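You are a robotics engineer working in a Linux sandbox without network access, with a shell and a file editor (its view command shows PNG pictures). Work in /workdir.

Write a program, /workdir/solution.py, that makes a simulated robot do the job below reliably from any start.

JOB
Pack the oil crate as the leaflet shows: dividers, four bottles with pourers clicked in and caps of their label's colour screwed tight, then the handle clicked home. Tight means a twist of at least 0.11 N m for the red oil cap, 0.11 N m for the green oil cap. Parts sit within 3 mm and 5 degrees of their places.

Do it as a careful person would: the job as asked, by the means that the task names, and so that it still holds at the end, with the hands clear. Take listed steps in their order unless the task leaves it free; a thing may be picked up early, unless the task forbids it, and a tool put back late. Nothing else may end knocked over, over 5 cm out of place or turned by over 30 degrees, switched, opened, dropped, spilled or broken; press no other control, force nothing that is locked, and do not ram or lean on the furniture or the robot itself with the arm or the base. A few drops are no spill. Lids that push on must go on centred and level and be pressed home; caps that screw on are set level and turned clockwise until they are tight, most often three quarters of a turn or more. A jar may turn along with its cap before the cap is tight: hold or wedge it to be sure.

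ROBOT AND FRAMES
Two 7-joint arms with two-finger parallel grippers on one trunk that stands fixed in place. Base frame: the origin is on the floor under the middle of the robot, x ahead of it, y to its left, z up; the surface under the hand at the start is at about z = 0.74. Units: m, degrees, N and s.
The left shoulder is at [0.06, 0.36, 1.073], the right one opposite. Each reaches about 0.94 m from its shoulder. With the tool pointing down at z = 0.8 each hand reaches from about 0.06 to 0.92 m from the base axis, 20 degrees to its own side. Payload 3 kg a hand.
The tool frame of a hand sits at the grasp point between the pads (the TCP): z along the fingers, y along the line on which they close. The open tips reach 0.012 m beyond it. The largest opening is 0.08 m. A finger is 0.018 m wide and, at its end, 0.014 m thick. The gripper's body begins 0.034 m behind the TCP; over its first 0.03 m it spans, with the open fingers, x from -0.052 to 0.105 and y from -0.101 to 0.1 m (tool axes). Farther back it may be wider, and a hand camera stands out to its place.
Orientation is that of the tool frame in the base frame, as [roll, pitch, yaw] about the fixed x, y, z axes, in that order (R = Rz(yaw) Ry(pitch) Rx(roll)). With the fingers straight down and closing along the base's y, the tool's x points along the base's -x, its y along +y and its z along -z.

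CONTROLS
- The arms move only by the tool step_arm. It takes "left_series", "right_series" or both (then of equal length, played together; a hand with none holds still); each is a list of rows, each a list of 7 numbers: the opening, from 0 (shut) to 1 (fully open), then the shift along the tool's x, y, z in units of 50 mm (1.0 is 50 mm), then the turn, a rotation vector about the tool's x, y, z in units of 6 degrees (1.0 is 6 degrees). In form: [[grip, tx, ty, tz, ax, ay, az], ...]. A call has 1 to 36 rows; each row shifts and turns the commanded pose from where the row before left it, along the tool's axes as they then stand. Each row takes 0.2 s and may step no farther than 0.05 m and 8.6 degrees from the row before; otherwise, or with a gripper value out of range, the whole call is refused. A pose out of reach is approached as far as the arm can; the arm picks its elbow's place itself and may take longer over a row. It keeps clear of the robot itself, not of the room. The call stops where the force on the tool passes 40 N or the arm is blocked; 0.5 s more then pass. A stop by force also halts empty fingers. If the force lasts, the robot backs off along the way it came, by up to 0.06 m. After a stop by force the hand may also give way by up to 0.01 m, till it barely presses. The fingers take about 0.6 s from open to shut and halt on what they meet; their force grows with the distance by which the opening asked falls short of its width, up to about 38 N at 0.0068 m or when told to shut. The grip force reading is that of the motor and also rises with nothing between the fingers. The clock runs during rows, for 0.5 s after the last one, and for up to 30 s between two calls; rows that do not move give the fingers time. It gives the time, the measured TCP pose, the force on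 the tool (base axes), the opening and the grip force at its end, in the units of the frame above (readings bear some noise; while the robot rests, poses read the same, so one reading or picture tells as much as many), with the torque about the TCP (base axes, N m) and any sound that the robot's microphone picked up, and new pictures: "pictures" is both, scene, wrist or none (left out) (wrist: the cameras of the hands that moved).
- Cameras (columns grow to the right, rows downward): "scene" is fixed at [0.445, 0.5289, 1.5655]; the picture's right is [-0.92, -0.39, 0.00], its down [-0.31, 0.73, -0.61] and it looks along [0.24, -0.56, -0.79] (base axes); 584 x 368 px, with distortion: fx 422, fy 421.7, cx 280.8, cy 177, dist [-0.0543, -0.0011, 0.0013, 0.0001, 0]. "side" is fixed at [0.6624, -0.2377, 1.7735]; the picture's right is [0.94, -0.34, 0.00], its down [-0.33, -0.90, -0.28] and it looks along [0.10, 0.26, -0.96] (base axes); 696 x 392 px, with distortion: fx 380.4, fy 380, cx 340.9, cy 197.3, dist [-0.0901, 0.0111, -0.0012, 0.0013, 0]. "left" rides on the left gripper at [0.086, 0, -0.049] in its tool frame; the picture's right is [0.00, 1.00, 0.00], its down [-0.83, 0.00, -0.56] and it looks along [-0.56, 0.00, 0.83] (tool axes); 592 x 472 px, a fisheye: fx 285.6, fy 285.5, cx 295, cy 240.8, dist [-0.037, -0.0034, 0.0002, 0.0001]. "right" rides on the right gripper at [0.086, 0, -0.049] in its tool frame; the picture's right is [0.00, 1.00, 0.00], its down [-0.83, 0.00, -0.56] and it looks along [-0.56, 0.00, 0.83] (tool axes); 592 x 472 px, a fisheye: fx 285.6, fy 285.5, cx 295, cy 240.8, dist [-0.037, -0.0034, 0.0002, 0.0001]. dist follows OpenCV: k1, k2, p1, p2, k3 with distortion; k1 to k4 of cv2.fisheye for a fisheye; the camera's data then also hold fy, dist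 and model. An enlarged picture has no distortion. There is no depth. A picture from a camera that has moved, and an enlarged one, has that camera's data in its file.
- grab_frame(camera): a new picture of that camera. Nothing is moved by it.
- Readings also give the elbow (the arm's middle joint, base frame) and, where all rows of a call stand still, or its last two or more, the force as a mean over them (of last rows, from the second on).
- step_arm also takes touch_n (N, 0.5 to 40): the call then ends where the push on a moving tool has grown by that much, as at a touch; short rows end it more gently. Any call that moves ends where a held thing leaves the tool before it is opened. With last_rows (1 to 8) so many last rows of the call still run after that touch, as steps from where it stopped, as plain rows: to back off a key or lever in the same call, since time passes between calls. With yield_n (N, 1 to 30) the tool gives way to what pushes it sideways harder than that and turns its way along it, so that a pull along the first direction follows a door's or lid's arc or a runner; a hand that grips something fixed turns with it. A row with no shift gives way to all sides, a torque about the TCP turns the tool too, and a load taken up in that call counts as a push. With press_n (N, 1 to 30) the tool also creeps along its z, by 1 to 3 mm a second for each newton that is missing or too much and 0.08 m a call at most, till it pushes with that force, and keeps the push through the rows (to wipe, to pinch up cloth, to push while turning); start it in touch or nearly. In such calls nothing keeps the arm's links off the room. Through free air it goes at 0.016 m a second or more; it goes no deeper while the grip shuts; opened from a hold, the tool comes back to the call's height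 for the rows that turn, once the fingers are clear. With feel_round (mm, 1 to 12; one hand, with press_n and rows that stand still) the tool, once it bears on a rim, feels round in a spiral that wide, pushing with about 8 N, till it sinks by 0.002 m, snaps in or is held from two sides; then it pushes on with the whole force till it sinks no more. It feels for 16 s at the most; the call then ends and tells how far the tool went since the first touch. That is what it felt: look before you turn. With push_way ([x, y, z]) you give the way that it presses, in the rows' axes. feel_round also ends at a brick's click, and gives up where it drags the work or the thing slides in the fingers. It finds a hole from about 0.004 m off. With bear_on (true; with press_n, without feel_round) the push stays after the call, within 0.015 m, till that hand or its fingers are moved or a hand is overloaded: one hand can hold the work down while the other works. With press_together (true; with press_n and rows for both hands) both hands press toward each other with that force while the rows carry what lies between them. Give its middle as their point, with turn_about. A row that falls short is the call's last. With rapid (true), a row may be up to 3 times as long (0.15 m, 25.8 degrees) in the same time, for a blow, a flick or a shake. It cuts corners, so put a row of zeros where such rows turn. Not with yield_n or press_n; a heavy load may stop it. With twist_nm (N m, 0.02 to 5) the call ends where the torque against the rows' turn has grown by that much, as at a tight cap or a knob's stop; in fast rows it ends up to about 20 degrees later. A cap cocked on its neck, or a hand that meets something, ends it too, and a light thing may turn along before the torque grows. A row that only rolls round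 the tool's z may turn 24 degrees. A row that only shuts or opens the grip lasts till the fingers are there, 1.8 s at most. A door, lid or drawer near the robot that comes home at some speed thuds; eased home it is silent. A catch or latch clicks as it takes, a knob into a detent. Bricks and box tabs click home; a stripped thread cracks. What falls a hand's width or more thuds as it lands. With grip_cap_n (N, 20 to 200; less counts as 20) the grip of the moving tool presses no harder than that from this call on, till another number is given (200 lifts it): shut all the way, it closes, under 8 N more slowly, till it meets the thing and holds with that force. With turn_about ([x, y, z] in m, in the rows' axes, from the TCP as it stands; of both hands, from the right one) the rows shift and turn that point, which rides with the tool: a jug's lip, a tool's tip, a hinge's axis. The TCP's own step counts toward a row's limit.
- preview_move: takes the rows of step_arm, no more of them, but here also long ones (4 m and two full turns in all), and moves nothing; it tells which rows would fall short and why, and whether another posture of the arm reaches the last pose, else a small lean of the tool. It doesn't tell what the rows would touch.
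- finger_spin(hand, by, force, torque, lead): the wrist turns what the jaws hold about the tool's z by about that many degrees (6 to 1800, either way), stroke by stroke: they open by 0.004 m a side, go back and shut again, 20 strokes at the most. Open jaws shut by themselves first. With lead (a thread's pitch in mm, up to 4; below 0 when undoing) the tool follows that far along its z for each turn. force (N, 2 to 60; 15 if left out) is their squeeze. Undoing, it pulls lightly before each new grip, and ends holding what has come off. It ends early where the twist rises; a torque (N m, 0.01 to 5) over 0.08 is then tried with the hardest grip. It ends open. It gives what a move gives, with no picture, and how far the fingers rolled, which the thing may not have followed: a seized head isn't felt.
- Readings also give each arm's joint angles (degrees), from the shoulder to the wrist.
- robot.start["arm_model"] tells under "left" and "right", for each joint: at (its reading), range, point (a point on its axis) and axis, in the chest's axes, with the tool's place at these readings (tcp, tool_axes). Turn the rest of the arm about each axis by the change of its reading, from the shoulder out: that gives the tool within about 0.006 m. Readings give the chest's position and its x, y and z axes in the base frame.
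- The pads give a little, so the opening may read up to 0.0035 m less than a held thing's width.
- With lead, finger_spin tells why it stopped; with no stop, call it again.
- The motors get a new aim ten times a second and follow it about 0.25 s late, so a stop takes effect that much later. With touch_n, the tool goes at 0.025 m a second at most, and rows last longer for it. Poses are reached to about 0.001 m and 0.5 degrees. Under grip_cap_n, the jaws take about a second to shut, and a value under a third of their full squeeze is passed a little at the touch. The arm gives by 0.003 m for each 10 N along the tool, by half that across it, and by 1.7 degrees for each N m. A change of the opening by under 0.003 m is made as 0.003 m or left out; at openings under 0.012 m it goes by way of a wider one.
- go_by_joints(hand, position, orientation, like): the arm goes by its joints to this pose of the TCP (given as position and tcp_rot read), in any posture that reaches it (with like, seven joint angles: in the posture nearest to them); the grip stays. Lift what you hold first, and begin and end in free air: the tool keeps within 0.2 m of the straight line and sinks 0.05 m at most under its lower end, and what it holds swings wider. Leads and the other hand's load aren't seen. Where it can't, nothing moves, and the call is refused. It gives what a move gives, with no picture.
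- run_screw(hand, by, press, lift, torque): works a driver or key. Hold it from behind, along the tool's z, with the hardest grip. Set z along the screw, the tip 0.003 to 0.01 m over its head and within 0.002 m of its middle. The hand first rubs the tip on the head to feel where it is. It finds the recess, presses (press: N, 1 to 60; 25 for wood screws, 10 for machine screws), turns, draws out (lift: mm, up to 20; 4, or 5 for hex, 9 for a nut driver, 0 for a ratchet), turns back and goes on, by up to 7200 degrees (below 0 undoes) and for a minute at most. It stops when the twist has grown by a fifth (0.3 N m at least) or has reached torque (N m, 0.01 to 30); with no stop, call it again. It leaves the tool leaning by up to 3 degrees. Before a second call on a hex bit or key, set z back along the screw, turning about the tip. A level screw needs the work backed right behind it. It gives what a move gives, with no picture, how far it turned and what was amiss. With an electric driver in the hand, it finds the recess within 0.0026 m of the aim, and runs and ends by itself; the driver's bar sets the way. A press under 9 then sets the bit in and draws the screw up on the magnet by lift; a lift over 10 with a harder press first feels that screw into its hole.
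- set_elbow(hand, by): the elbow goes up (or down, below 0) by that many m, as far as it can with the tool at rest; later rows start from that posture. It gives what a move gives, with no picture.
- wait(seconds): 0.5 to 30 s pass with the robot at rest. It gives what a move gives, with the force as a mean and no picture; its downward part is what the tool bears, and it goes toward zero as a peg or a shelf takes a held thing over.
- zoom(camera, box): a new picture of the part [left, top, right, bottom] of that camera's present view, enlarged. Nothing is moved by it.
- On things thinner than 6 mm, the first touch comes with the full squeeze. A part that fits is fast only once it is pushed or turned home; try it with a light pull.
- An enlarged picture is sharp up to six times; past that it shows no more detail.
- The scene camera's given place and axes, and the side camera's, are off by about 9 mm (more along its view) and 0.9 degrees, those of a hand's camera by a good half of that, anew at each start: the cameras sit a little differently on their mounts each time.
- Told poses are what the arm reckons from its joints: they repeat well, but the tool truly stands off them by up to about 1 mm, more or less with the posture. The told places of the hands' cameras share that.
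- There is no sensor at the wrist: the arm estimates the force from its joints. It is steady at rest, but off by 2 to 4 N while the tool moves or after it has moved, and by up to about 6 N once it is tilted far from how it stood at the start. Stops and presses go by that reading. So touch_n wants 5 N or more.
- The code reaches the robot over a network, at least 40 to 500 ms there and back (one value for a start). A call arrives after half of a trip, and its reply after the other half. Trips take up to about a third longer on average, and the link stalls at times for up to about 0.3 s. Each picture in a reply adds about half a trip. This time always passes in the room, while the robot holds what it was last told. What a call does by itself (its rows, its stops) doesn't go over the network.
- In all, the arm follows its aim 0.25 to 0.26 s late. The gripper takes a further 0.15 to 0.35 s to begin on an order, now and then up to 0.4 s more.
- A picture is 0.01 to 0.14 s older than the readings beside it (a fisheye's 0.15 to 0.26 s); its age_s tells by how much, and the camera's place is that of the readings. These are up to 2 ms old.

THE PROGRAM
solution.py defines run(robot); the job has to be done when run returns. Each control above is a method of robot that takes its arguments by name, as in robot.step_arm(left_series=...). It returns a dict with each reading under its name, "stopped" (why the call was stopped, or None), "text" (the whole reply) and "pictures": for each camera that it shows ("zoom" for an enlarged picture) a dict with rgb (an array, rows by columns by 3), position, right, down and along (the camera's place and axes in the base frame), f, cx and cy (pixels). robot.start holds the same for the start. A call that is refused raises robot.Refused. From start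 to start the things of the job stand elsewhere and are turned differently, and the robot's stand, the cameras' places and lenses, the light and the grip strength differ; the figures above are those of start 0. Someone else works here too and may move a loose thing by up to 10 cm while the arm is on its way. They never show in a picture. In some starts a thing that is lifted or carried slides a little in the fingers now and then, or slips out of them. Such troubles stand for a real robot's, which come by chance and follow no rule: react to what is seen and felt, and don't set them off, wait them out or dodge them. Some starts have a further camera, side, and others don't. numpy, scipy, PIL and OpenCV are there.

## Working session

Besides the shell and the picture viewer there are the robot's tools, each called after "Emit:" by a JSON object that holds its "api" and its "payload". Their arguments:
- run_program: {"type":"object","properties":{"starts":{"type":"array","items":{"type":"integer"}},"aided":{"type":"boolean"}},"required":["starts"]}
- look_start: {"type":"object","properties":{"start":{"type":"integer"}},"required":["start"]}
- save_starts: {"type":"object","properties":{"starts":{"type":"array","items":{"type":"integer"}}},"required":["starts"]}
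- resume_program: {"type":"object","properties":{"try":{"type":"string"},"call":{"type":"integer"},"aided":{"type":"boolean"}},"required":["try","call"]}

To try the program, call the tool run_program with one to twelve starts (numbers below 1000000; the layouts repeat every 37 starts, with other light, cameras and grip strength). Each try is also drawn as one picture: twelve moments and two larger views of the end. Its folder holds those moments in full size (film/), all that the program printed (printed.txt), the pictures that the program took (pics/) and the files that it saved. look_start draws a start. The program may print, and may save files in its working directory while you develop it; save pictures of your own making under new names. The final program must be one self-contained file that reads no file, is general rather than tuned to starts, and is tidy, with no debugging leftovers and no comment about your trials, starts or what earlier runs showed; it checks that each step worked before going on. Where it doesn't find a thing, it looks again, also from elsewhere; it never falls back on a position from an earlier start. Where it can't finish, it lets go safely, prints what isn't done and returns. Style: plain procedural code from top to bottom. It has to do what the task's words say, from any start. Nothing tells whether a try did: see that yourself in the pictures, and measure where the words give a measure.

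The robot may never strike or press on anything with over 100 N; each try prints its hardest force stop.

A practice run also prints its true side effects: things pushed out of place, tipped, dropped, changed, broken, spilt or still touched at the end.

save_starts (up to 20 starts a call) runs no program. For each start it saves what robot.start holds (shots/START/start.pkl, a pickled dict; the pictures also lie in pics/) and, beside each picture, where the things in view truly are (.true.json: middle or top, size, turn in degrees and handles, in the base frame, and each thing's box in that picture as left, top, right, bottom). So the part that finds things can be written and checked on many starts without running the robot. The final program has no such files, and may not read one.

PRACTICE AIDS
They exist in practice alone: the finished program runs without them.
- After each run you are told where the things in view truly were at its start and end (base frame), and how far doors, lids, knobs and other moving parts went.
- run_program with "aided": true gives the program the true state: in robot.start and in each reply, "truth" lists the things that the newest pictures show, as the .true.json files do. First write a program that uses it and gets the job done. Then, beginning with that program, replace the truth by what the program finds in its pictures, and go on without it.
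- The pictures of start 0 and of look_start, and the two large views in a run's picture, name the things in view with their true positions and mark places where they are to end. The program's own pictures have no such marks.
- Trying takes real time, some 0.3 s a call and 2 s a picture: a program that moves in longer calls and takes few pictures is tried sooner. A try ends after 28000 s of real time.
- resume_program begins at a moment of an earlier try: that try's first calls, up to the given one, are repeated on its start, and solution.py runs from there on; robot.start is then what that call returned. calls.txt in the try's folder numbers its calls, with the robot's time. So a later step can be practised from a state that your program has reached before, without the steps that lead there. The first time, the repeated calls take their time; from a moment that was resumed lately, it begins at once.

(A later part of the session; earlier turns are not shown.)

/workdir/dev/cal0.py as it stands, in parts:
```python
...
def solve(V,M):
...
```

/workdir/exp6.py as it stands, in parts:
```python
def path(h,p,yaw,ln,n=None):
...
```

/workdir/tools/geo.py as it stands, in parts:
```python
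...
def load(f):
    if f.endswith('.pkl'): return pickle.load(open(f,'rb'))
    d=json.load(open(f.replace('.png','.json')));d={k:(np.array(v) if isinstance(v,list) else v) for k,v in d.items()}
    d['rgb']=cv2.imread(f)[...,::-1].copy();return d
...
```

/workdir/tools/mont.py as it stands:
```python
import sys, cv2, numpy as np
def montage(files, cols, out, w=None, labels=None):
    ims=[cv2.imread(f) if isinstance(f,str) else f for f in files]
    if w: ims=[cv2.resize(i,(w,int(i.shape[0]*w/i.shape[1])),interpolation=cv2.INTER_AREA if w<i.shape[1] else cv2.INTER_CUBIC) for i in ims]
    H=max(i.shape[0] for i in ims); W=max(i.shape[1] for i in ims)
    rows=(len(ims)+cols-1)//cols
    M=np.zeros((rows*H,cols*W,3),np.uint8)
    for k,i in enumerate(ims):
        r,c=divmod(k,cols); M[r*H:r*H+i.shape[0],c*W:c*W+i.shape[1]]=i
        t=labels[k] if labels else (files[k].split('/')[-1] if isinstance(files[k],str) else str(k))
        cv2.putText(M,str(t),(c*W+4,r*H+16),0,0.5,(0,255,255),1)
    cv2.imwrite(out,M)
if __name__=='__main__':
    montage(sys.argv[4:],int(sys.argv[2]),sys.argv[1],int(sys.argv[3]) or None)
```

View /workdir/view/f.png

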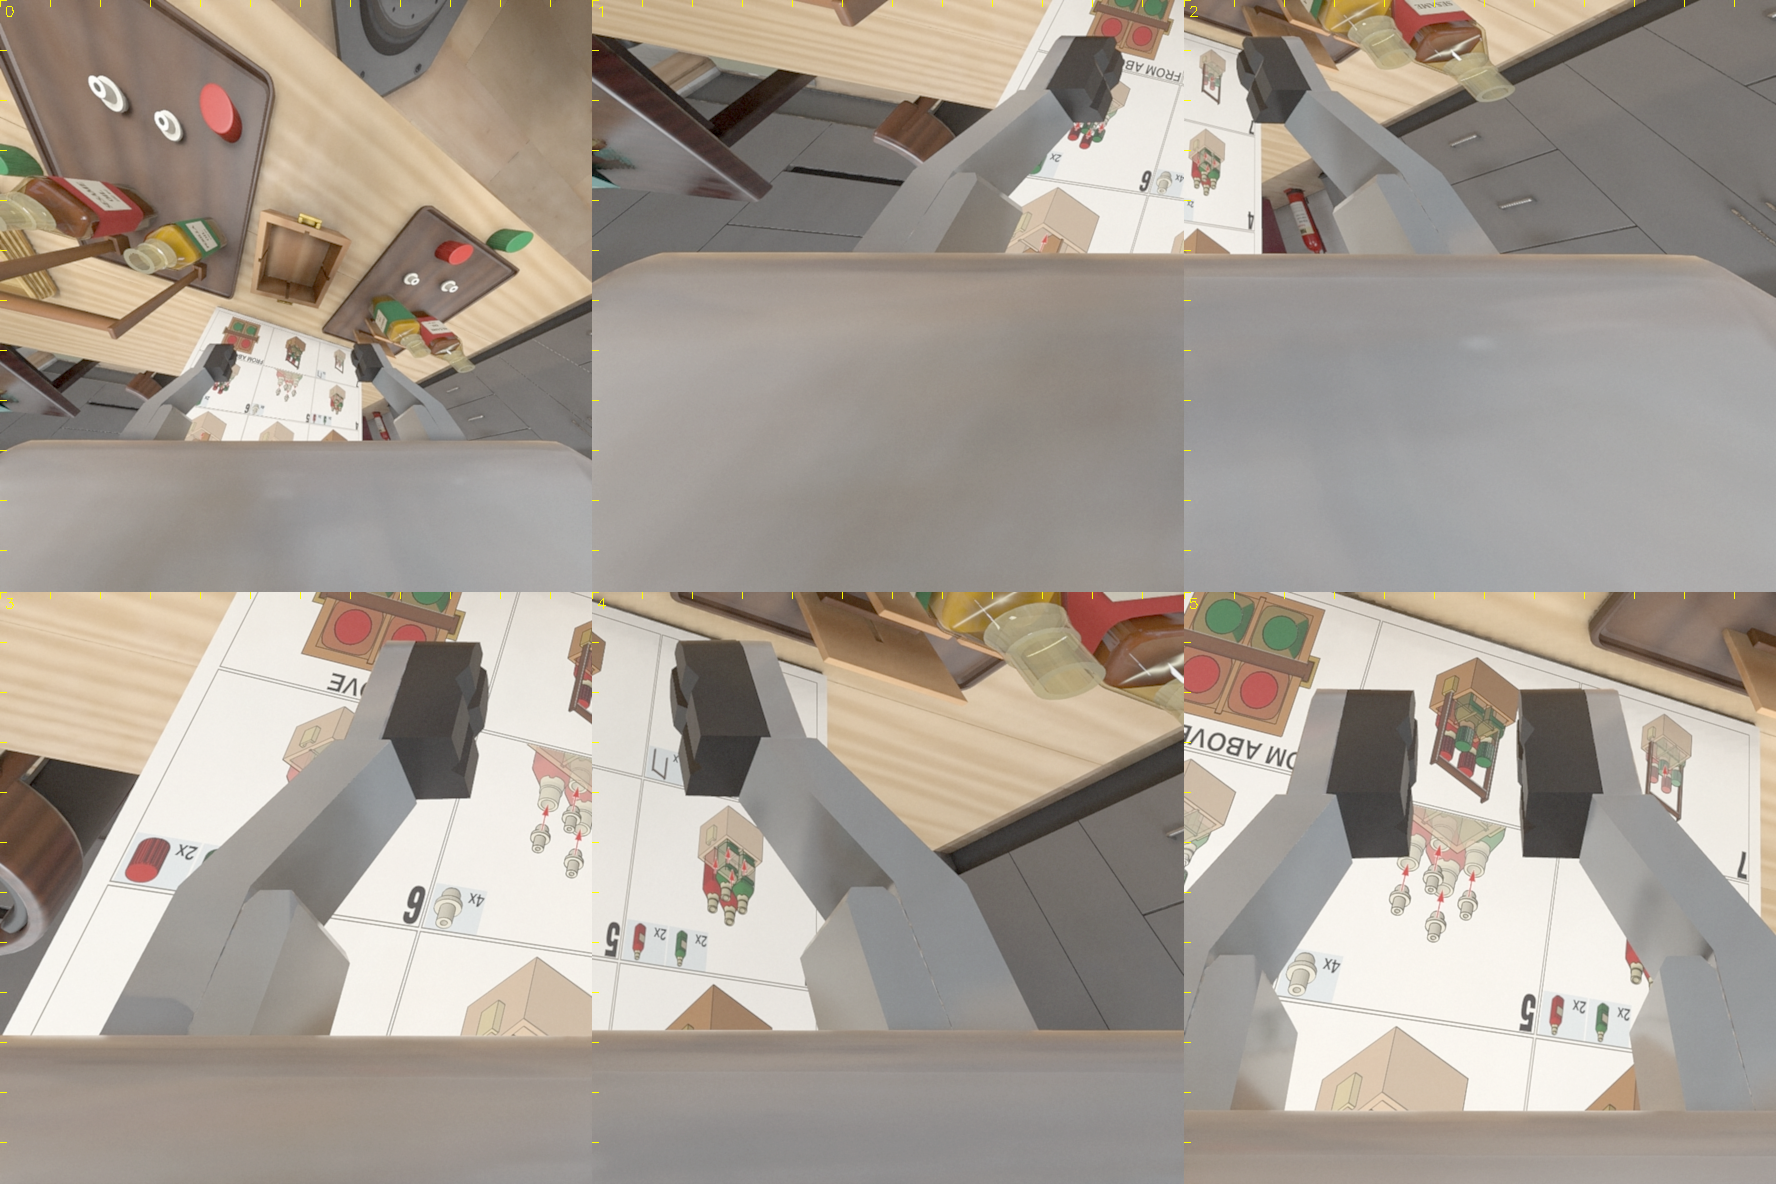

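```bash
cd /workdir; cat > dev/e0.py <<'E'
import sys,pickle,time; sys.path.insert(0,'/workdir/tools')
import numpy as np,cv2
from types import SimpleNamespace as NS
from scipy.spatial.transform import Rotation as Rot
from mont import montage
def V(*a): return np.array(a,float)
def turn(v): return Rot.from_rotvec(v).as_matrix()
CAM=V(0.086,0,-0.049)
def mkview(pic,p,R):
    rgb=pic['rgb'];lg=np.log(rgb.astype(np.float32)+20)
    im=lg@np.array([[.33,1,0],[.45,-1,.8],[.22,0,-.8]],np.float32)
    im=cv2.GaussianBlur(im,(0,0),0.8)
    A=np.column_stack([pic['right'],pic['down'],pic['along']]);u,_,vt=np.linalg.svd(A)
    return NS(rgb=rgb,im=im,c0=np.array(pic['position']),A0=u@vt,c=np.array(pic['position']),A=u@vt,f=V(pic['f'],pic.get('fy',pic['f'])),mid=V(pic['cx'],pic['cy']),k=pic['dist'] if pic.get('model')=='fisheye' else None,p=p,R=R)
def mounted(v,m):
    return NS(**{**vars(v),'c':v.c0+v.R@m[:3],'A':v.R@turn(m[3:])@v.R.T@v.A0})
def proj(v,P):
    q=(P-v.c)@v.A
    if v.k is None: s=1/np.maximum(q[...,2],1e-4)
    else:
        r=np.hypot(q[...,0],q[...,1])+1e-9;t=np.arctan2(r,q[...,2]);t2=t*t;k=v.k
        s=t*(1+t2*(k[0]+t2*(k[1]+t2*(k[2]+t2*k[3]))))/r
    return v.mid+v.f*q[...,:2]*s[...,None]
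def ray(v,uv):
    q=(np.array(uv,float)-v.mid)/v.f;d=np.r_[q,1]@v.A.T;return d/np.linalg.norm(d)
def sample(im,uv):
    sh=uv.shape[:-1];u=uv.reshape(sh[0],-1,2).astype(np.float32)
    return cv2.remap(im,u[...,0],u[...,1],cv2.INTER_LINEAR,borderMode=cv2.BORDER_REPLICATE).reshape(sh+im.shape[2:])
def segs(S,step=0.003):
    P=[];T=[];I=[]
    for i,(a,b) in enumerate(S):
        a,b=np.array(a,float),np.array(b,float);L=np.linalg.norm(b-a);n=max(2,int(L/step))
        P.append(a+np.linspace(.12,.88,n)[:,None]*(b-a));T.append(np.tile((b-a)/L,(n,1)));I+=[i]*n
    return np.vstack(P),np.vstack(T),np.array(I)
def profile(v,uv,n,W):
    d=np.arange(-W-1,W+1.01,.5);t=n[:,::-1]*[1,-1]
    g=sum(sample(v.im,uv[:,None]+n[:,None]*d[:,None]+t[:,None]*s) for s in(-1.5,0,1.5))/3
    return d[2:-2],np.linalg.norm(g[:,4:]-g[:,:-4],axis=2)
def peaks(d,r,sig):
    m=np.zeros_like(r,bool);m[:,1:-1]=(r[:,1:-1]>=r[:,2:])&(r[:,1:-1]>r[:,:-2])
    s=r/(r+0.25)*m*np.exp(-.5*(d/sig)**2);j=np.clip(s.argmax(1),1,len(d)-2);i=np.arange(len(r))
    a,b,c=r[i,j-1],r[i,j],r[i,j+1]
    return d[j]+.25*(a-c)/np.minimum(a-2*b+c,-1e-6)*m[i,j],(b/(b+.1))*m[i,j]
def blocked(c,P,boxes):
    out=np.zeros(len(P),bool)
    for mid,R,half in boxes:
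        o=(c-mid)@R;d=(P-c)@R;d=np.where(abs(d)<1e-9,1e-9,d);t1=(-half-o)/d;t2=(half-o)/d
        lo=np.minimum(t1,t2).max(1);hi=np.maximum(t1,t2).min(1);out|=(lo<hi)&(lo<1)&(hi>0)
    return out
def inside(v,uv,m=6):
    H,W=v.im.shape[:2];ok=(uv[:,0]>m)&(uv[:,0]<W-m)&(uv[:,1]>m)&(uv[:,1]<H-m)
    return ok if v.k is None else ok&(np.linalg.norm(uv-v.mid,axis=1)<280)
def fit(fn,x,prior,windows,x0=None):
    "fn(x)->list of (view,P,T,visible)"
    x=np.array(x,float);x0=x.copy() if x0 is None else x0
    for W in windows:
        items=fn(x);N=[];D=[];Q=[];U=[];K=[]
        for v,P,T,ok in items:
            uv=proj(v,P);t=proj(v,P+T*1e-4)-uv;t/=np.linalg.norm(t,axis=1)[:,None]+1e-12;n=t[:,::-1]*[1,-1]
            ok=ok&inside(v,uv);d,r=profile(v,uv,n,int(2*W+1));e,q=peaks(d,r,W)
            N.append(n);D.append(e);Q.append(q*ok);U.append(uv);K.append(ok)
        N,D,Q,U,K=map(np.concatenate,(N,D,Q,U,K));J=np.zeros((len(D),len(x)))
        for k in range(len(x)):
            y=x.copy();y[k]+=1e-5;J[:,k]=((np.concatenate([proj(v,P) for v,P,_,_ in fn(y)])-U)*N).sum(1)/1e-5
        dx=np.zeros(len(x))
        for s in (1,.5,.3,.3):
            w=Q/(1+((D-J@dx)/(W*s))**2)**2
            H=(J.T*w)@J+np.diag(1/prior**2);dx=np.linalg.solve(H,(J.T*w)@D+(x0-x)/prior**2)
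        x+=dx
    return x,NS(res=D-J@dx,q=Q,ok=K,sd=np.sqrt(np.diag(np.linalg.inv(H))))
def draw(items,gam=0.8):
    out=[]
    for v,P,T,ok in items:
        im=(255*(v.rgb[...,::-1]/255.)**gam).astype(np.uint8).copy()
        for u in proj(v,P[ok]):
            if abs(u).max()<2000: cv2.circle(im,(int(u[0]*16),int(u[1]*16)),16,(255,0,255),-1,cv2.LINE_AA,4)
        out.append(im)
    return out
def rz(a): return turn([0,0,a])
def crate_edges(inner=.052,outer=.06,top=.806):
    S=[]
    for k in range(4):
        R=rz(k*np.pi/2)
        for a,b in [((inner,-inner),(inner,-.004)),((inner,inner),(inner,.004)),((outer,-outer),(outer,-.014)),((outer,outer),(outer,.014))]:
            S.append((R@V(*a,top),R@V(*b,top)))
    return segs(S)
def handboxes(v,w=0.08):
    B=[(V(0,0,-.08),V(.034,.11,.047))]+[(V(0,s*(w/2+.016),-.012),V(.012,.019,.026)) for s in(-1,1)]
    return [(v.p+v.R@m,v.R,h) for m,h in B]
E
cat > dev/cal2.py <<'E'
from e0 import *
out={}
for s in [0,1,2,3,9,12]:
    d=pickle.load(open(f'/workdir/runs/015_start{s}/cal.pkl','rb'));c=[t for t in d['truth'] if 'gift' in t['name']][0]
    views=[mkview(x[2],x[3],x[4]) for x in d['crate']]
    P,T,I=crate_edges()
    def fn(x,vs=views):
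        R=rz(x[8]);P,T,I=crate_edges(.052+x[9],.06+x[10],.806+x[11]);Q=P@R.T+V(x[6],x[7],0)
        return [(mounted(v,x[:6]),Q,T@R.T,~blocked(v.c,Q,handboxes(v))) for v in vs]
    x0=np.r_[np.zeros(6),c['centre'][:2],np.radians(c['yaw']),0,0,0];pr=V(.01,.01,.01,.02,.02,.02,.003,.003,.02,1e-5,1e-5,1e-5)
    best=None;rng=np.random.default_rng(0)
    for t in range(14):
        y=x0+np.r_[rng.normal(size=6)*[.005,.004,.007,.005,.005,.005],np.zeros(6)]*(t>0)
        x,r=fit(fn,y,pr,[14,10,7,5,3,2],x0);sc=((abs(r.res)<1.5)*r.q).sum()/r.ok.sum()
        if best is None or sc>best[0]:best=sc,x
    pr[9:]=[1e-3,1e-3,1e-5];x,r=fit(fn,best[1],pr,[3,2,1.5,1.5],x0)
    print(s,'q %.2f'%best[0],'mad %.2f'%np.median(abs(r.res[r.q>.3])),np.round((x-x0)*1e3,1).tolist(),np.round(r.sd*1e3,2)[:6]);out[s]=x
    if s==1: montage(draw(fn(x))[:6],3,'/workdir/view/f.png')
pickle.dump(out,open('mounts.pkl','wb'))
E
cd dev; time python3 cal2.py
```

```text
Traceback (most recent call last):
  File "/workdir/dev/cal2.py", line 14, in <module>
    x,r=fit(fn,y,pr,[14,10,7,5,3,2],x0);sc=((abs(r.res)<1.5)*r.q).sum()/r.ok.sum()
        ~~~^^^^^^^^^^^^^^^^^^^^^^^^^^^^
  File "/workdir/dev/e0.py", line 64, in fit
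    y=x.copy();y[k]+=1e-5;J[:,k]=((np.concatenate([proj(v,P) for v,P,_,_ in fn(y)])-U)*N).sum(1)/1e-5
                                   ~~~~~~~~~~~~~~~~~~~~~~~~~~~~~~~~~~~~~~~~~~~~~~~~^~
ValueError: operands could not be broadcast together with shapes (1736,2) (1715,2) 

real	0m1.001s
user	0m0.916s
sys	0m0.157s
```

View /workdir/view/f.png

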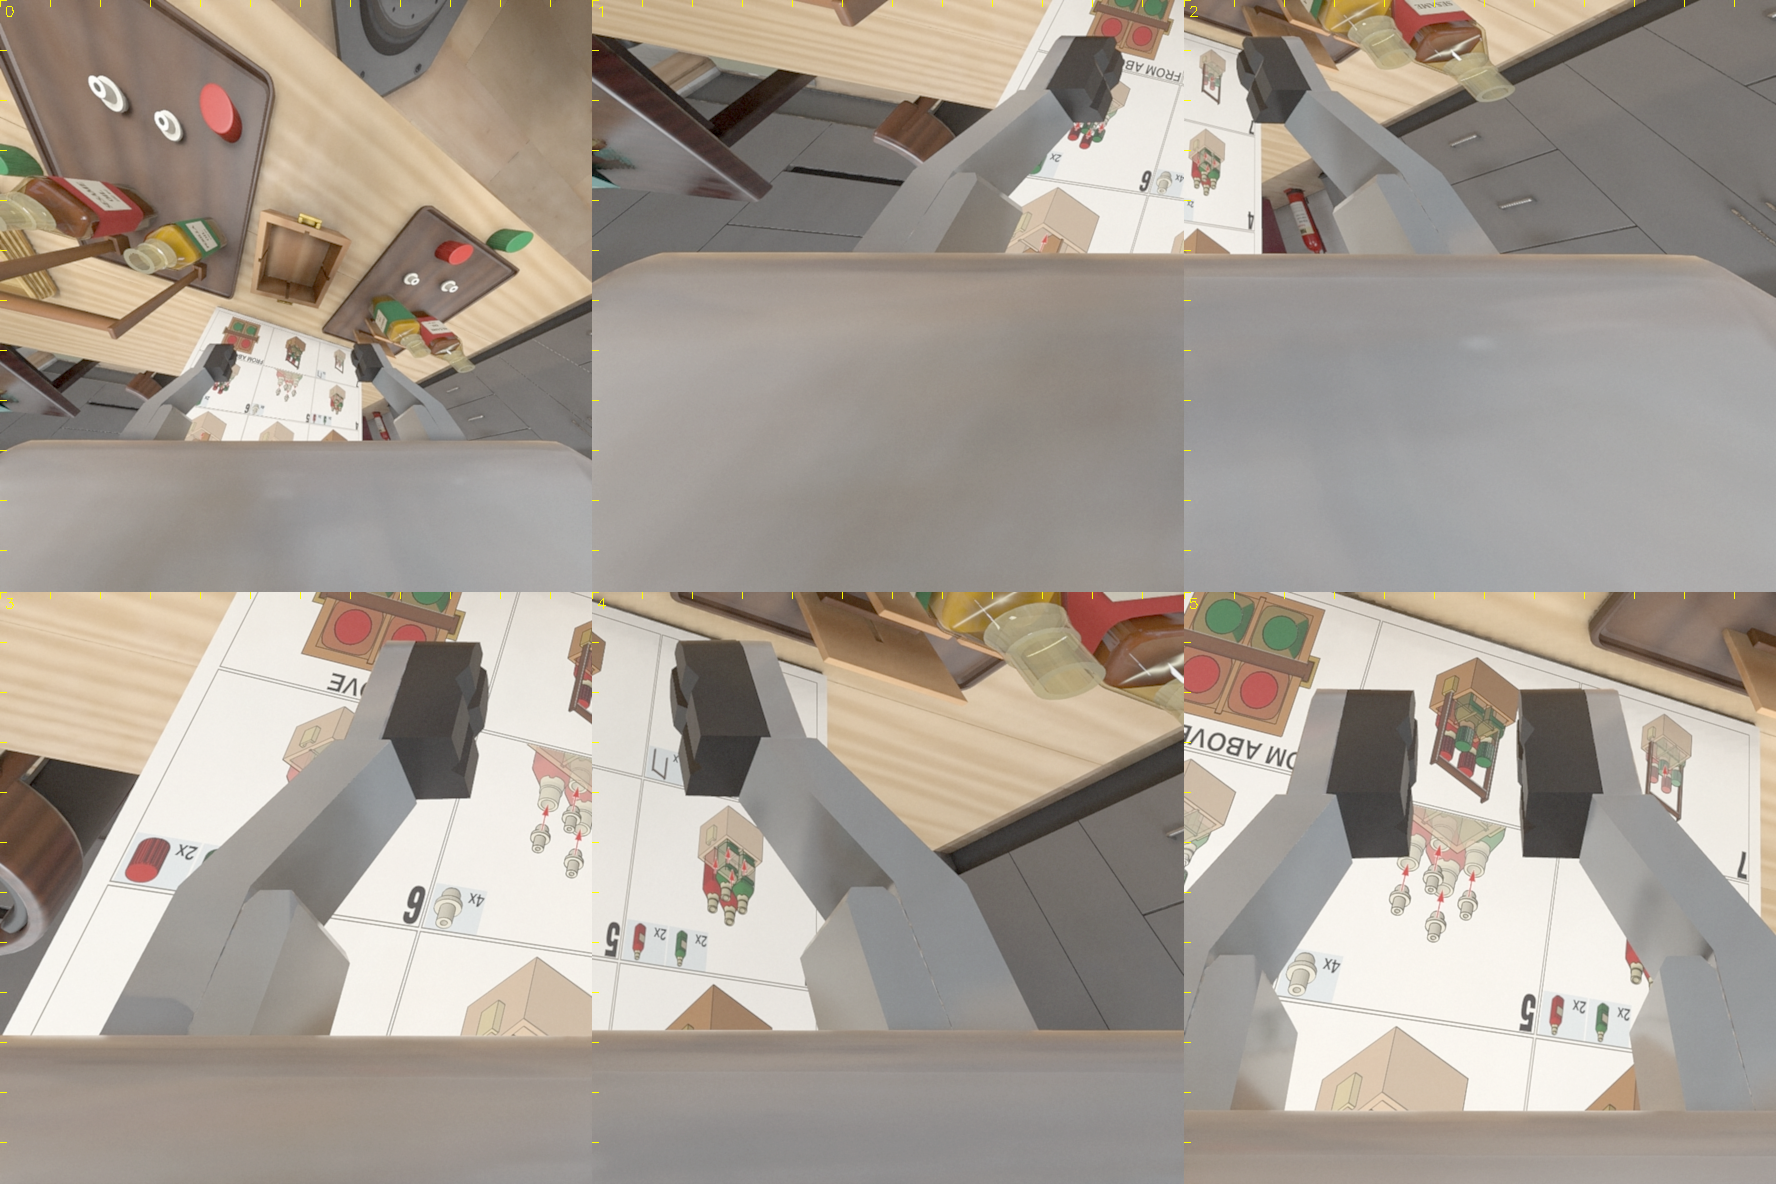

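```bash
cd /workdir/dev; sed -i 's/    return segs(S)$/    return segs(S,0.0047)/' e0.py; time python3 cal2.py
```

```text
0 q 0.38 mad 0.45 [6.7, -5.8, -11.7, -0.5, -5.1, -3.7, 0.6, 0.9, 1.1, -0.8, -0.1, -0.0] [0.38 0.27 0.92 1.82 1.14 3.7 ]
1 q 0.48 mad 0.24 [-2.5, 1.8, 3.7, -0.2, -6.0, 2.6, 0.1, -0.2, 0.2, -1.0, -0.2, -0.0] [0.27 0.22 0.6  1.41 0.82 2.8 ]
2 q 0.44 mad 0.22 [-4.6, -0.4, 13.5, 3.7, -2.6, -4.7, -0.0, 0.7, 2.7, -0.8, 0.1, -0.0] [0.25 0.19 0.51 1.35 0.74 2.63]
3 q 0.48 mad 0.27 [-2.6, -0.3, 1.4, 5.8, -1.9, -9.6, 0.5, -0.2, 2.7, -0.9, -0.0, -0.0] [0.28 0.22 0.71 1.36 0.99 2.61]
9 q 0.52 mad 0.17 [11.0, -2.6, -11.8, 0.2, -9.0, -1.4, -0.2, -0.5, -5.8, -0.7, 0.2, -0.0] [0.31 0.21 0.64 1.08 0.76 2.26]
12 q 0.43 mad 0.26 [5.2, 4.1, -7.1, -5.5, -2.1, -5.6, 0.1, 0.2, -6.1, -0.9, 0.1, 0.0] [0.32 0.22 0.7  1.33 0.88 2.88]
real	0m25.322s
user	0m25.267s
sys	0m0.204s
```

View /workdir/view/f.png

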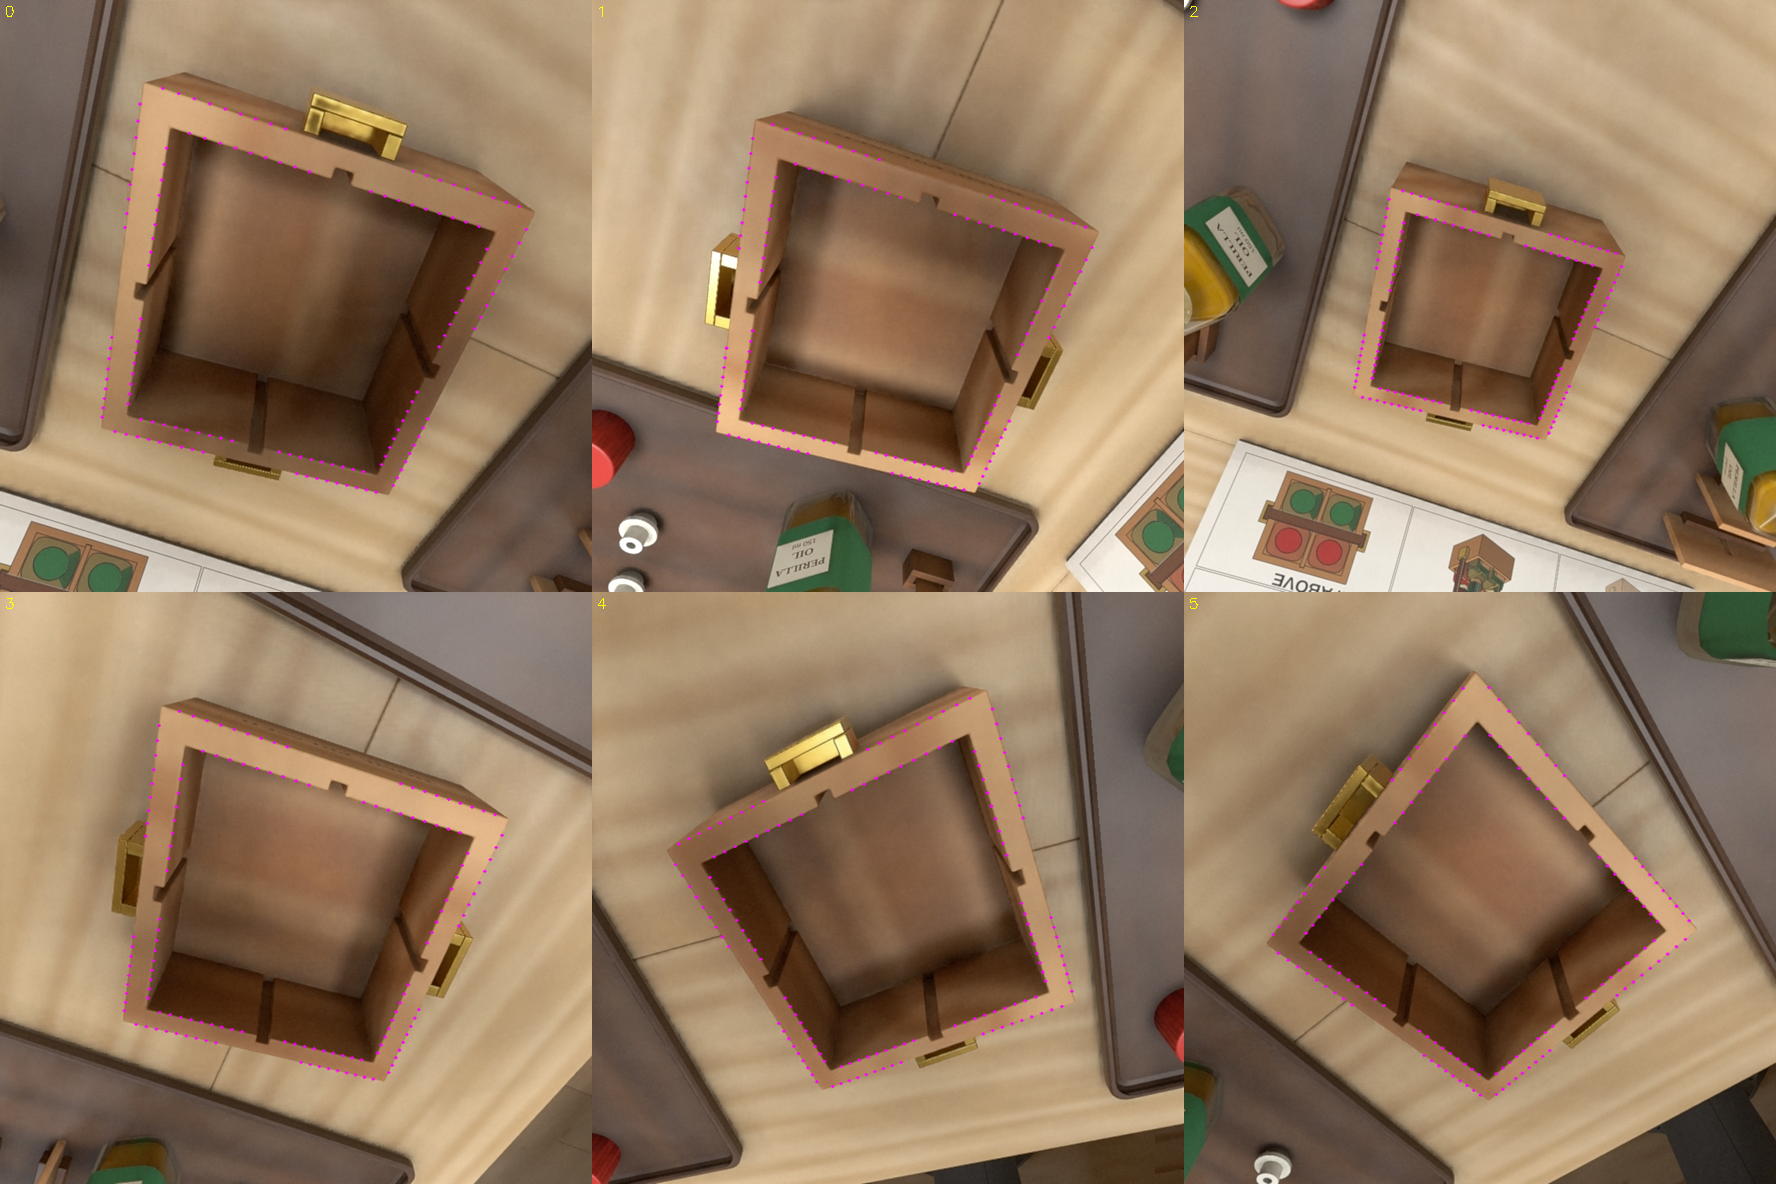

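```bash
cd /workdir/dev; cat > cal3.py <<'E'
from e0 import *
M=pickle.load(open('mounts.pkl','rb'));D={s:pickle.load(open(f'/workdir/runs/015_start{s}/cal.pkl','rb')) for s in M}
def toolview(f):
    v=mkview(f[2],f[3],f[4]);v.w=f[1];v.c0=(v.c0-v.p)@v.R;v.A0=v.R.T@v.A0;v.p=np.zeros(3);v.R=np.eye(3);v.c=v.c0;v.A=v.A0;return v
VS={s:[toolview(f) for f in D[s]['fing']] for s in M}
print(np.mean([v[0].c0 for v in VS.values()],0),np.std([v[0].c0 for v in VS.values()],0))
v=mounted(VS[1][4],M[1][:6])
px=dict(A=(413,49,.0088),B=(384,146,.0088),b=(392,147,.0088),C=(416,206,-.0088),D=(470,205,-.0088),E=(385,50,.0088),F=(340,148,.0088),G=(178,294,.0105),H=(110,425,.0105),I=(325,329,-.0105),J=(481,51,.0088))
X={}
for k,(a,b,x) in px.items():
    r=ray(v,(a,b));p=v.c+r*(x-v.c[0])/r[0];p[1]=-p[1]-v.w/2;X[k]=p;print(k,np.round(p*1e3,1))
r=ray(v,(300,444));body=v.c+r*(0.02-v.c[0])/r[0];print(body)
names=list(X);E=['AB','bC','CD','EJ','EF','FG','GH','CI']
def model(X,body,w):
    P=[];T=[]
    for s in(-1,1):
        for e in E:
            a,b=[(X[k]+[0,w/2,0])*[1,s,1] for k in e];P.append(a+np.linspace(.15,.85,10)[:,None]*(b-a));T.append(np.tile((b-a)/np.linalg.norm(b-a),(10,1)))
    P.append(np.array([[body[0],y,body[1]] for y in np.linspace(-.06,.06,40)]));T.append(np.tile([0,1,0],(40,1)))
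    return np.vstack(P),np.vstack(T)
SS=list(M);n=3*len(names)
def fn(x):
    Xn=dict(zip(names,x[:n].reshape(-1,3)));out=[]
    for i,s in enumerate(SS):
        for v in VS[s][2:]:
            P,T=model(Xn,x[n:n+2],v.w);out.append((mounted(v,x[n+2+6*i:n+8+6*i]),P,T,np.ones(len(P),bool)))
    return out
x0=np.r_[np.concatenate([X[k] for k in names]),body[0],body[2],np.concatenate([M[s][:6] for s in SS])]
pr=np.r_[[.0005]*n,.01,.01,np.tile([.0001,.0001,.0002,.0005,.0003,.001],len(SS))]
x,r=fit(fn,x0,pr,[12,8,5,3,2,2,1.5],x0)
print('mad',np.median(abs(r.res[r.q>.3])),((abs(r.res)<1.5)*r.q).sum()/r.ok.sum())
for k,p in zip(names,x[:n].reshape(-1,3)): print(k,np.round(p*1e3,2))
print(x[n:n+2]);print(np.round((x-x0)[n+2:].reshape(-1,6)*1e3,2))
montage(draw(fn(x))[2:20:3],3,'/workdir/view/f.png');pickle.dump((dict(zip(names,x[:n].reshape(-1,3))),x[n:n+2],{s:x[n+2+6*i:n+8+6*i] for i,s in enumerate(SS)}),open('fing.pkl','wb'))
E
time python3 cal3.py
```

```text
[ 8.56186758e-02 -7.79072704e-05 -4.84995251e-02] [0.00045994 0.00045571 0.00087643]
A [ 8.8 10.3 10. ]
B [ 8.8  9.7 -5.4]
b [ 8.8  8.6 -5.5]
C [-8.8  9.  -5.2]
D [-8.8  0.8 -5.1]
E [ 8.8 14.6  9.8]
F [ 8.8 15.5 -5.6]
G [ 10.5  25.9 -22.4]
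H [ 10.5  25.8 -32.5]
I [-10.5  17.3 -19.6]
J [ 8.8 -0.5  9.6]
[ 0.02       -0.02373206 -0.03523452]
mad 0.41468750792540515 0.7234672372027486
A [ 8.92  9.47 10.  ]
B [ 9.08  9.39 -5.37]
b [ 8.81  8.18 -6.27]
C [-8.38  7.91 -6.5 ]
D [-8.99  0.71 -5.55]
E [ 8.55 14.5   9.69]
F [ 9.11 14.43 -4.53]
G [ 10.62  25.31 -23.09]
H [ 10.45  25.46 -32.46]
I [-10.27  16.14 -20.36]
J [ 8.38 -0.51  9.44]
[ 0.01338814 -0.03469274]
[[-0.07 -0.31  0.21  0.92  0.02  1.85]
 [ 0.04  0.27 -0.53  0.15 -0.12 -3.75]
 [-0.22 -0.1   0.2   0.32 -0.03  1.05]
 [ 0.46  0.26  0.25 -0.51  0.23 -1.64]
 [-0.34  0.3   0.02 -0.39 -0.1  -2.6 ]
 [ 0.11  0.    0.35 -0.21  0.08  0.31]]
real	0m11.213s
user	0m11.539s
sys	0m0.553s
```

```bash
cd /workdir/dev; cat > /tmp/v.py <<'E'
import sys;sys.path.insert(0,'/workdir/dev')
from e0 import *
X,b,M=pickle.load(open('fing.pkl','rb'))
for s in M:
    d=pickle.load(open(f'/workdir/runs/015_start{s}/cal.pkl','rb'))
    C=np.array([(x[1]['position']-x[3])@x[4] for x in d['crate']]);A=np.array([x[1]['along']@x[4] for x in d['crate']]);Rr=np.array([x[1]['right']@x[4] for x in d['crate']])
    print(s,d['crate'][0][0],np.round(C.mean(0)*1e3,2),np.round(C.std(0)*1e3,2),np.round(A.mean(0),4),np.round(A.std(0),4),np.round(Rr.mean(0),4),np.round(C.mean(0)*1e3+M[s][:3]*1e3,1),np.round(M[s][3:]*1e3,1))
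E
python3 /tmp/v.py
```

```text
0 left [ 86.01   0.28 -47.97] [0.44 0.39 0.18] [-5.624e-01  1.000e-04  8.269e-01] [0.0005 0.0009 0.0003] [ 0.e+00  1.e+00 -1.e-04] [ 92.6  -5.8 -59.4] [ 0.4 -5.1 -1.8]
1 right [ 8.601e+01 -4.000e-02 -4.906e+01] [0.18 0.31 0.12] [-5.622e-01 -6.000e-04  8.270e-01] [0.0005 0.0004 0.0003] [-1.2e-03  1.0e+00 -2.0e-04] [ 83.5   2.  -45.9] [-0.1 -6.1 -1.1]
2 right [ 8.586e+01  7.000e-02 -4.899e+01] [0.27 0.37 0.11] [-5.620e-01  2.000e-04  8.272e-01] [0.001  0.001  0.0007] [-2.e-04  1.e+00 -4.e-04] [ 81.   -0.5 -35.3] [ 4.  -2.7 -3.7]
3 right [ 85.95  -0.14 -48.98] [0.32 0.28 0.13] [-5.629e-01 -3.000e-04  8.265e-01] [0.001  0.0009 0.0007] [-2.e-04  1.e+00  4.e-04] [ 83.8  -0.2 -47.3] [  5.3  -1.6 -11.2]
9 left [ 84.82  -0.09 -46.8 ] [0.4  0.55 0.15] [-0.562  -0.      0.8271] [0.0004 0.0004 0.0003] [-3.e-04  1.e+00 -1.e-04] [ 95.5  -2.4 -58.6] [-0.1 -9.1 -4. ]
12 right [ 86.16  -0.1  -49.1 ] [0.24 0.24 0.11] [-0.5622 -0.0011  0.827 ] [0.0004 0.0006 0.0003] [-1.7e-03  1.0e+00  2.0e-04] [ 91.5   4.  -55.9] [-5.7 -2.  -5.3]
```

View /workdir/view/f.png

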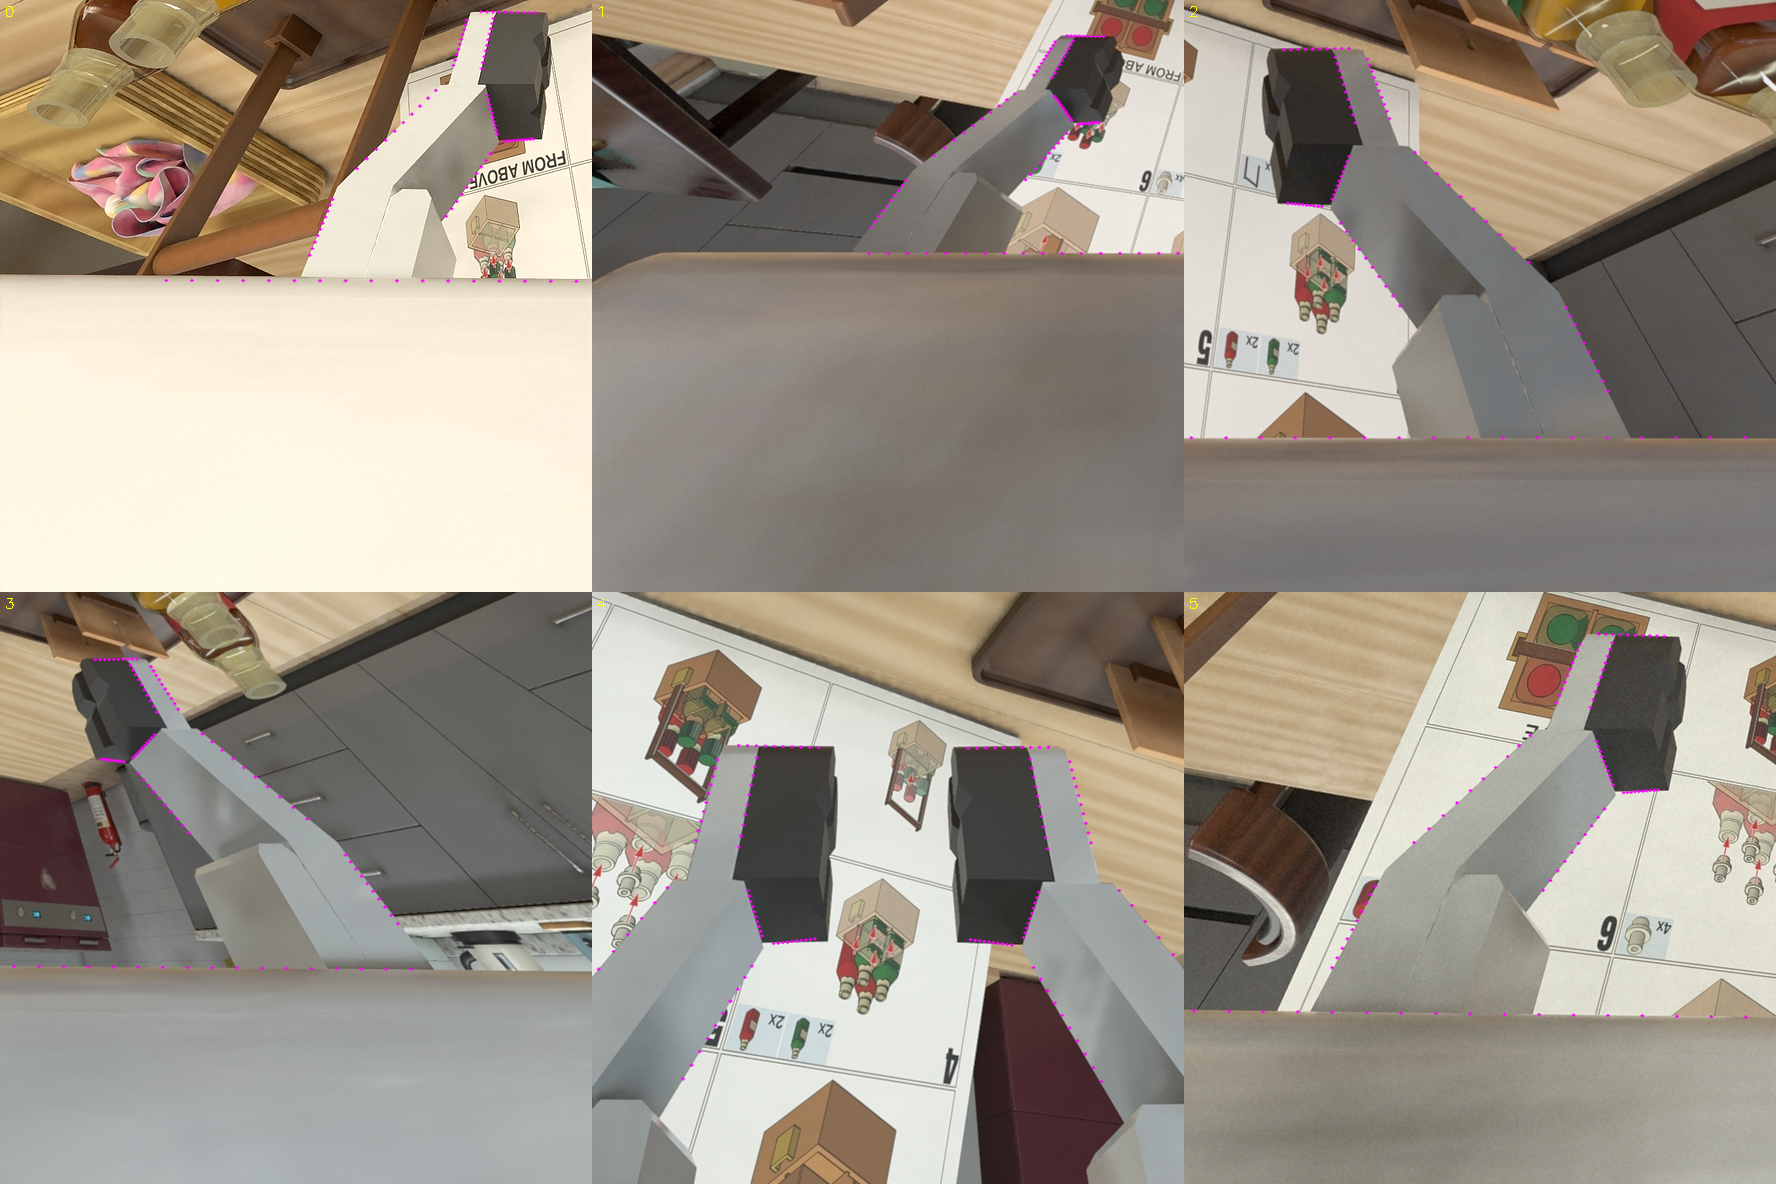

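```bash
cd /workdir/dev; cat > /tmp/v.py <<'E'
import sys;sys.path.insert(0,'/workdir/dev')
from e0 import *
for s in [0,9,1,12]:
    d=pickle.load(open(f'/workdir/runs/014_start{s}/survey.pkl','rb'))
    for h in('left','right'):
        print(s,h,[np.round((v[1]['position']-v[2])@Rot.from_euler('xyz',v[3],degrees=True).as_matrix()*1e3,1).tolist() for v in d['views'] if v[0]==h])
for s in range(0,12):
    st=pickle.load(open(f'/workdir/shots/{s}/start.pkl','rb'))
    print(s,[np.round((st['pictures'][h]['position']-st[h+'_position'])@Rot.from_euler('xyz',st[h+'_tcp_rot'],degrees=True).as_matrix()*1e3,1).tolist() for h in('left','right')])
print(st['pictures']['left']['position'],st['pictures']['left']['along'])
E
python3 /tmp/v.py
```

```text
0 left [[85.4, -0.6, -47.9], [85.1, 0.2, -48.1], [85.4, 0.1, -47.8], [86.5, 0.7, -48.1], [86.9, 0.2, -48.1]]
0 right [[85.3, -0.2, -49.4], [85.9, -0.4, -49.1], [85.7, -0.5, -48.8], [85.9, -0.5, -49.4], [85.9, 0.6, -49.3]]
9 left [[85.8, -0.2, -46.6], [84.9, -0.6, -46.6], [85.5, -0.6, -46.9], [84.4, -0.5, -46.5], [84.9, 0.6, -46.5]]
9 right [[85.8, -0.4, -49.2], [86.5, -0.1, -48.9], [86.1, -0.4, -49.0], [85.7, 0.4, -49.0], [85.9, 0.2, -48.8]]
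1 left [[86.2, -0.7, -48.3], [85.3, -0.3, -48.2], [85.3, -0.3, -48.1], [86.0, 0.3, -47.9], [86.5, 0.2, -48.1]]
1 right [[85.5, -0.0, -49.0], [85.8, -0.3, -48.7], [86.1, -0.3, -48.9], [86.3, -0.2, -49.2], [86.1, 0.5, -48.8]]
12 left [[86.3, -0.7, -48.2], [85.4, -0.5, -48.6], [85.5, -0.0, -48.3], [85.8, 0.6, -47.9], [86.4, 0.4, -48.3]]
12 right [[86.0, -0.4, -49.0], [86.2, -0.5, -48.9], [86.1, -0.8, -49.2], [86.3, -0.1, -49.3], [85.8, 0.4, -48.9]]
0 [[85.3, 0.2, -48.0], [85.8, -0.5, -49.1]]
1 [[85.2, 0.0, -48.2], [86.2, -0.7, -49.1]]
2 [[86.5, 0.6, -47.8], [85.7, -0.1, -49.0]]
3 [[85.9, 0.6, -47.9], [85.4, 0.0, -49.2]]
4 [[85.7, -0.3, -48.2], [86.3, -0.4, -49.2]]
5 [[85.6, 0.1, -48.0], [86.0, -0.2, -48.8]]
6 [[85.5, 0.4, -47.9], [85.5, -0.1, -49.0]]
7 [[86.9, -0.0, -48.0], [86.1, 0.1, -49.0]]
8 [[85.7, 0.8, -48.2], [85.3, -0.1, -49.0]]
9 [[84.8, -0.6, -46.8], [86.5, 0.2, -49.1]]
10 [[86.4, -0.5, -48.3], [86.5, 0.4, -49.3]]
11 [[85.6, -0.7, -48.4], [86.4, -0.5, -49.0]]
[0.5088 0.1763 1.1418] [ 0.5612  0.0011 -0.8277]
```

```bash
cd /workdir/dev; cat > /tmp/v.py <<'E'
import sys;sys.path.insert(0,'/workdir/dev')
from e0 import *
for s in [0,9,1,12]:
    d=pickle.load(open(f'/workdir/runs/014_start{s}/survey.pkl','rb'))
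    for h in('left','right'):
        print(s,h,[np.round((v[1]['position']-v[2]-Rot.from_euler('xyz',v[3],degrees=True).as_matrix()@CAM)*1e3,1).tolist() for v in d['views'] if v[0]==h])
    d=pickle.load(open(f'/workdir/runs/015_start{s}/cal.pkl','rb'))
    print('   ',d['crate'][0][0],[np.round((x[1]['position']-x[3]-x[4]@CAM)*1e3,1).tolist() for x in d['crate']])
    A=np.mean([x[4].T@np.column_stack([x[1]['right'],x[1]['down'],x[1]['along']]) for x in d['crate']],0)
print(A,np.degrees(np.arctan2(-A[0,2],A[2,2])))
E
python3 /tmp/v.py
```

```text
0 left [[0.8, 0.5, -1.1], [0.6, 0.2, -1.1], [0.8, 0.1, -1.0], [0.6, 0.3, -1.1], [0.9, -0.0, -0.9]]
0 right [[-0.0, -0.7, 0.4], [0.2, -0.4, 0.1], [0.3, -0.5, -0.1], [0.5, -0.1, 0.4], [-0.2, -0.6, 0.4]]
    left [[0.6, 0.2, -1.0], [0.6, 0.1, -1.1], [0.8, 0.4, -1.1], [0.5, 0.2, -1.0], [0.2, 0.2, -1.1], [0.8, 0.0, -0.6], [0.6, 0.5, -1.1]]
9 left [[0.3, 0.1, -2.4], [0.4, -0.6, -2.6], [0.9, -0.6, -1.9], [-0.2, -2.3, -2.0], [-1.0, -0.8, -2.5]]
9 right [[-0.3, -0.3, 0.2], [-0.5, -0.1, 0.0], [-0.1, -0.4, -0.0], [-0.3, 0.4, 0.1], [-0.1, -0.2, -0.1]]
    left [[0.8, -1.1, -2.2], [0.1, 0.4, -2.4], [0.6, -1.2, -2.2], [-0.5, -1.6, -2.0], [-1.3, -1.1, -2.1], [-1.0, -1.2, -2.4], [1.2, -1.3, -1.6]]
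1 left [[0.7, -0.4, -0.7], [0.5, -0.3, -1.0], [0.9, -0.3, -0.7], [0.3, -0.2, -1.1], [0.5, -0.1, -0.9]]
1 right [[0.1, -0.5, 0.0], [0.1, -0.3, -0.3], [-0.1, -0.3, -0.1], [0.1, -0.4, 0.1], [-0.0, -0.5, -0.2]]
    right [[-0.0, -0.1, -0.0], [-0.2, -0.4, 0.0], [0.1, -0.5, 0.1], [-0.1, -0.3, -0.0], [-0.2, -0.2, 0.0], [-0.2, -0.4, 0.1], [0.1, -0.2, 0.3]]
12 left [[0.6, -0.4, -0.8], [0.5, -0.5, -0.6], [0.7, 0.0, -0.6], [0.6, -0.4, -1.1], [0.5, -0.3, -0.7]]
12 right [[-0.3, -0.1, 0.0], [-0.3, -0.5, -0.0], [-0.2, -0.8, 0.2], [0.0, -0.3, 0.2], [-0.3, -0.4, -0.0]]
    right [[-0.0, -0.3, 0.0], [0.0, -0.5, 0.3], [-0.1, -0.3, 0.2], [-0.3, -0.4, -0.0], [0.2, -0.0, 0.1], [0.0, -0.3, 0.0], [-0.2, -0.5, 0.0]]
[[-1.67367067e-03 -8.27014132e-01 -5.62168019e-01]
 [ 1.00001107e+00 -1.29560172e-03 -1.07523468e-03]
 [ 1.94737948e-04 -5.62186875e-01  8.27016458e-01]] 34.20607591218024
```

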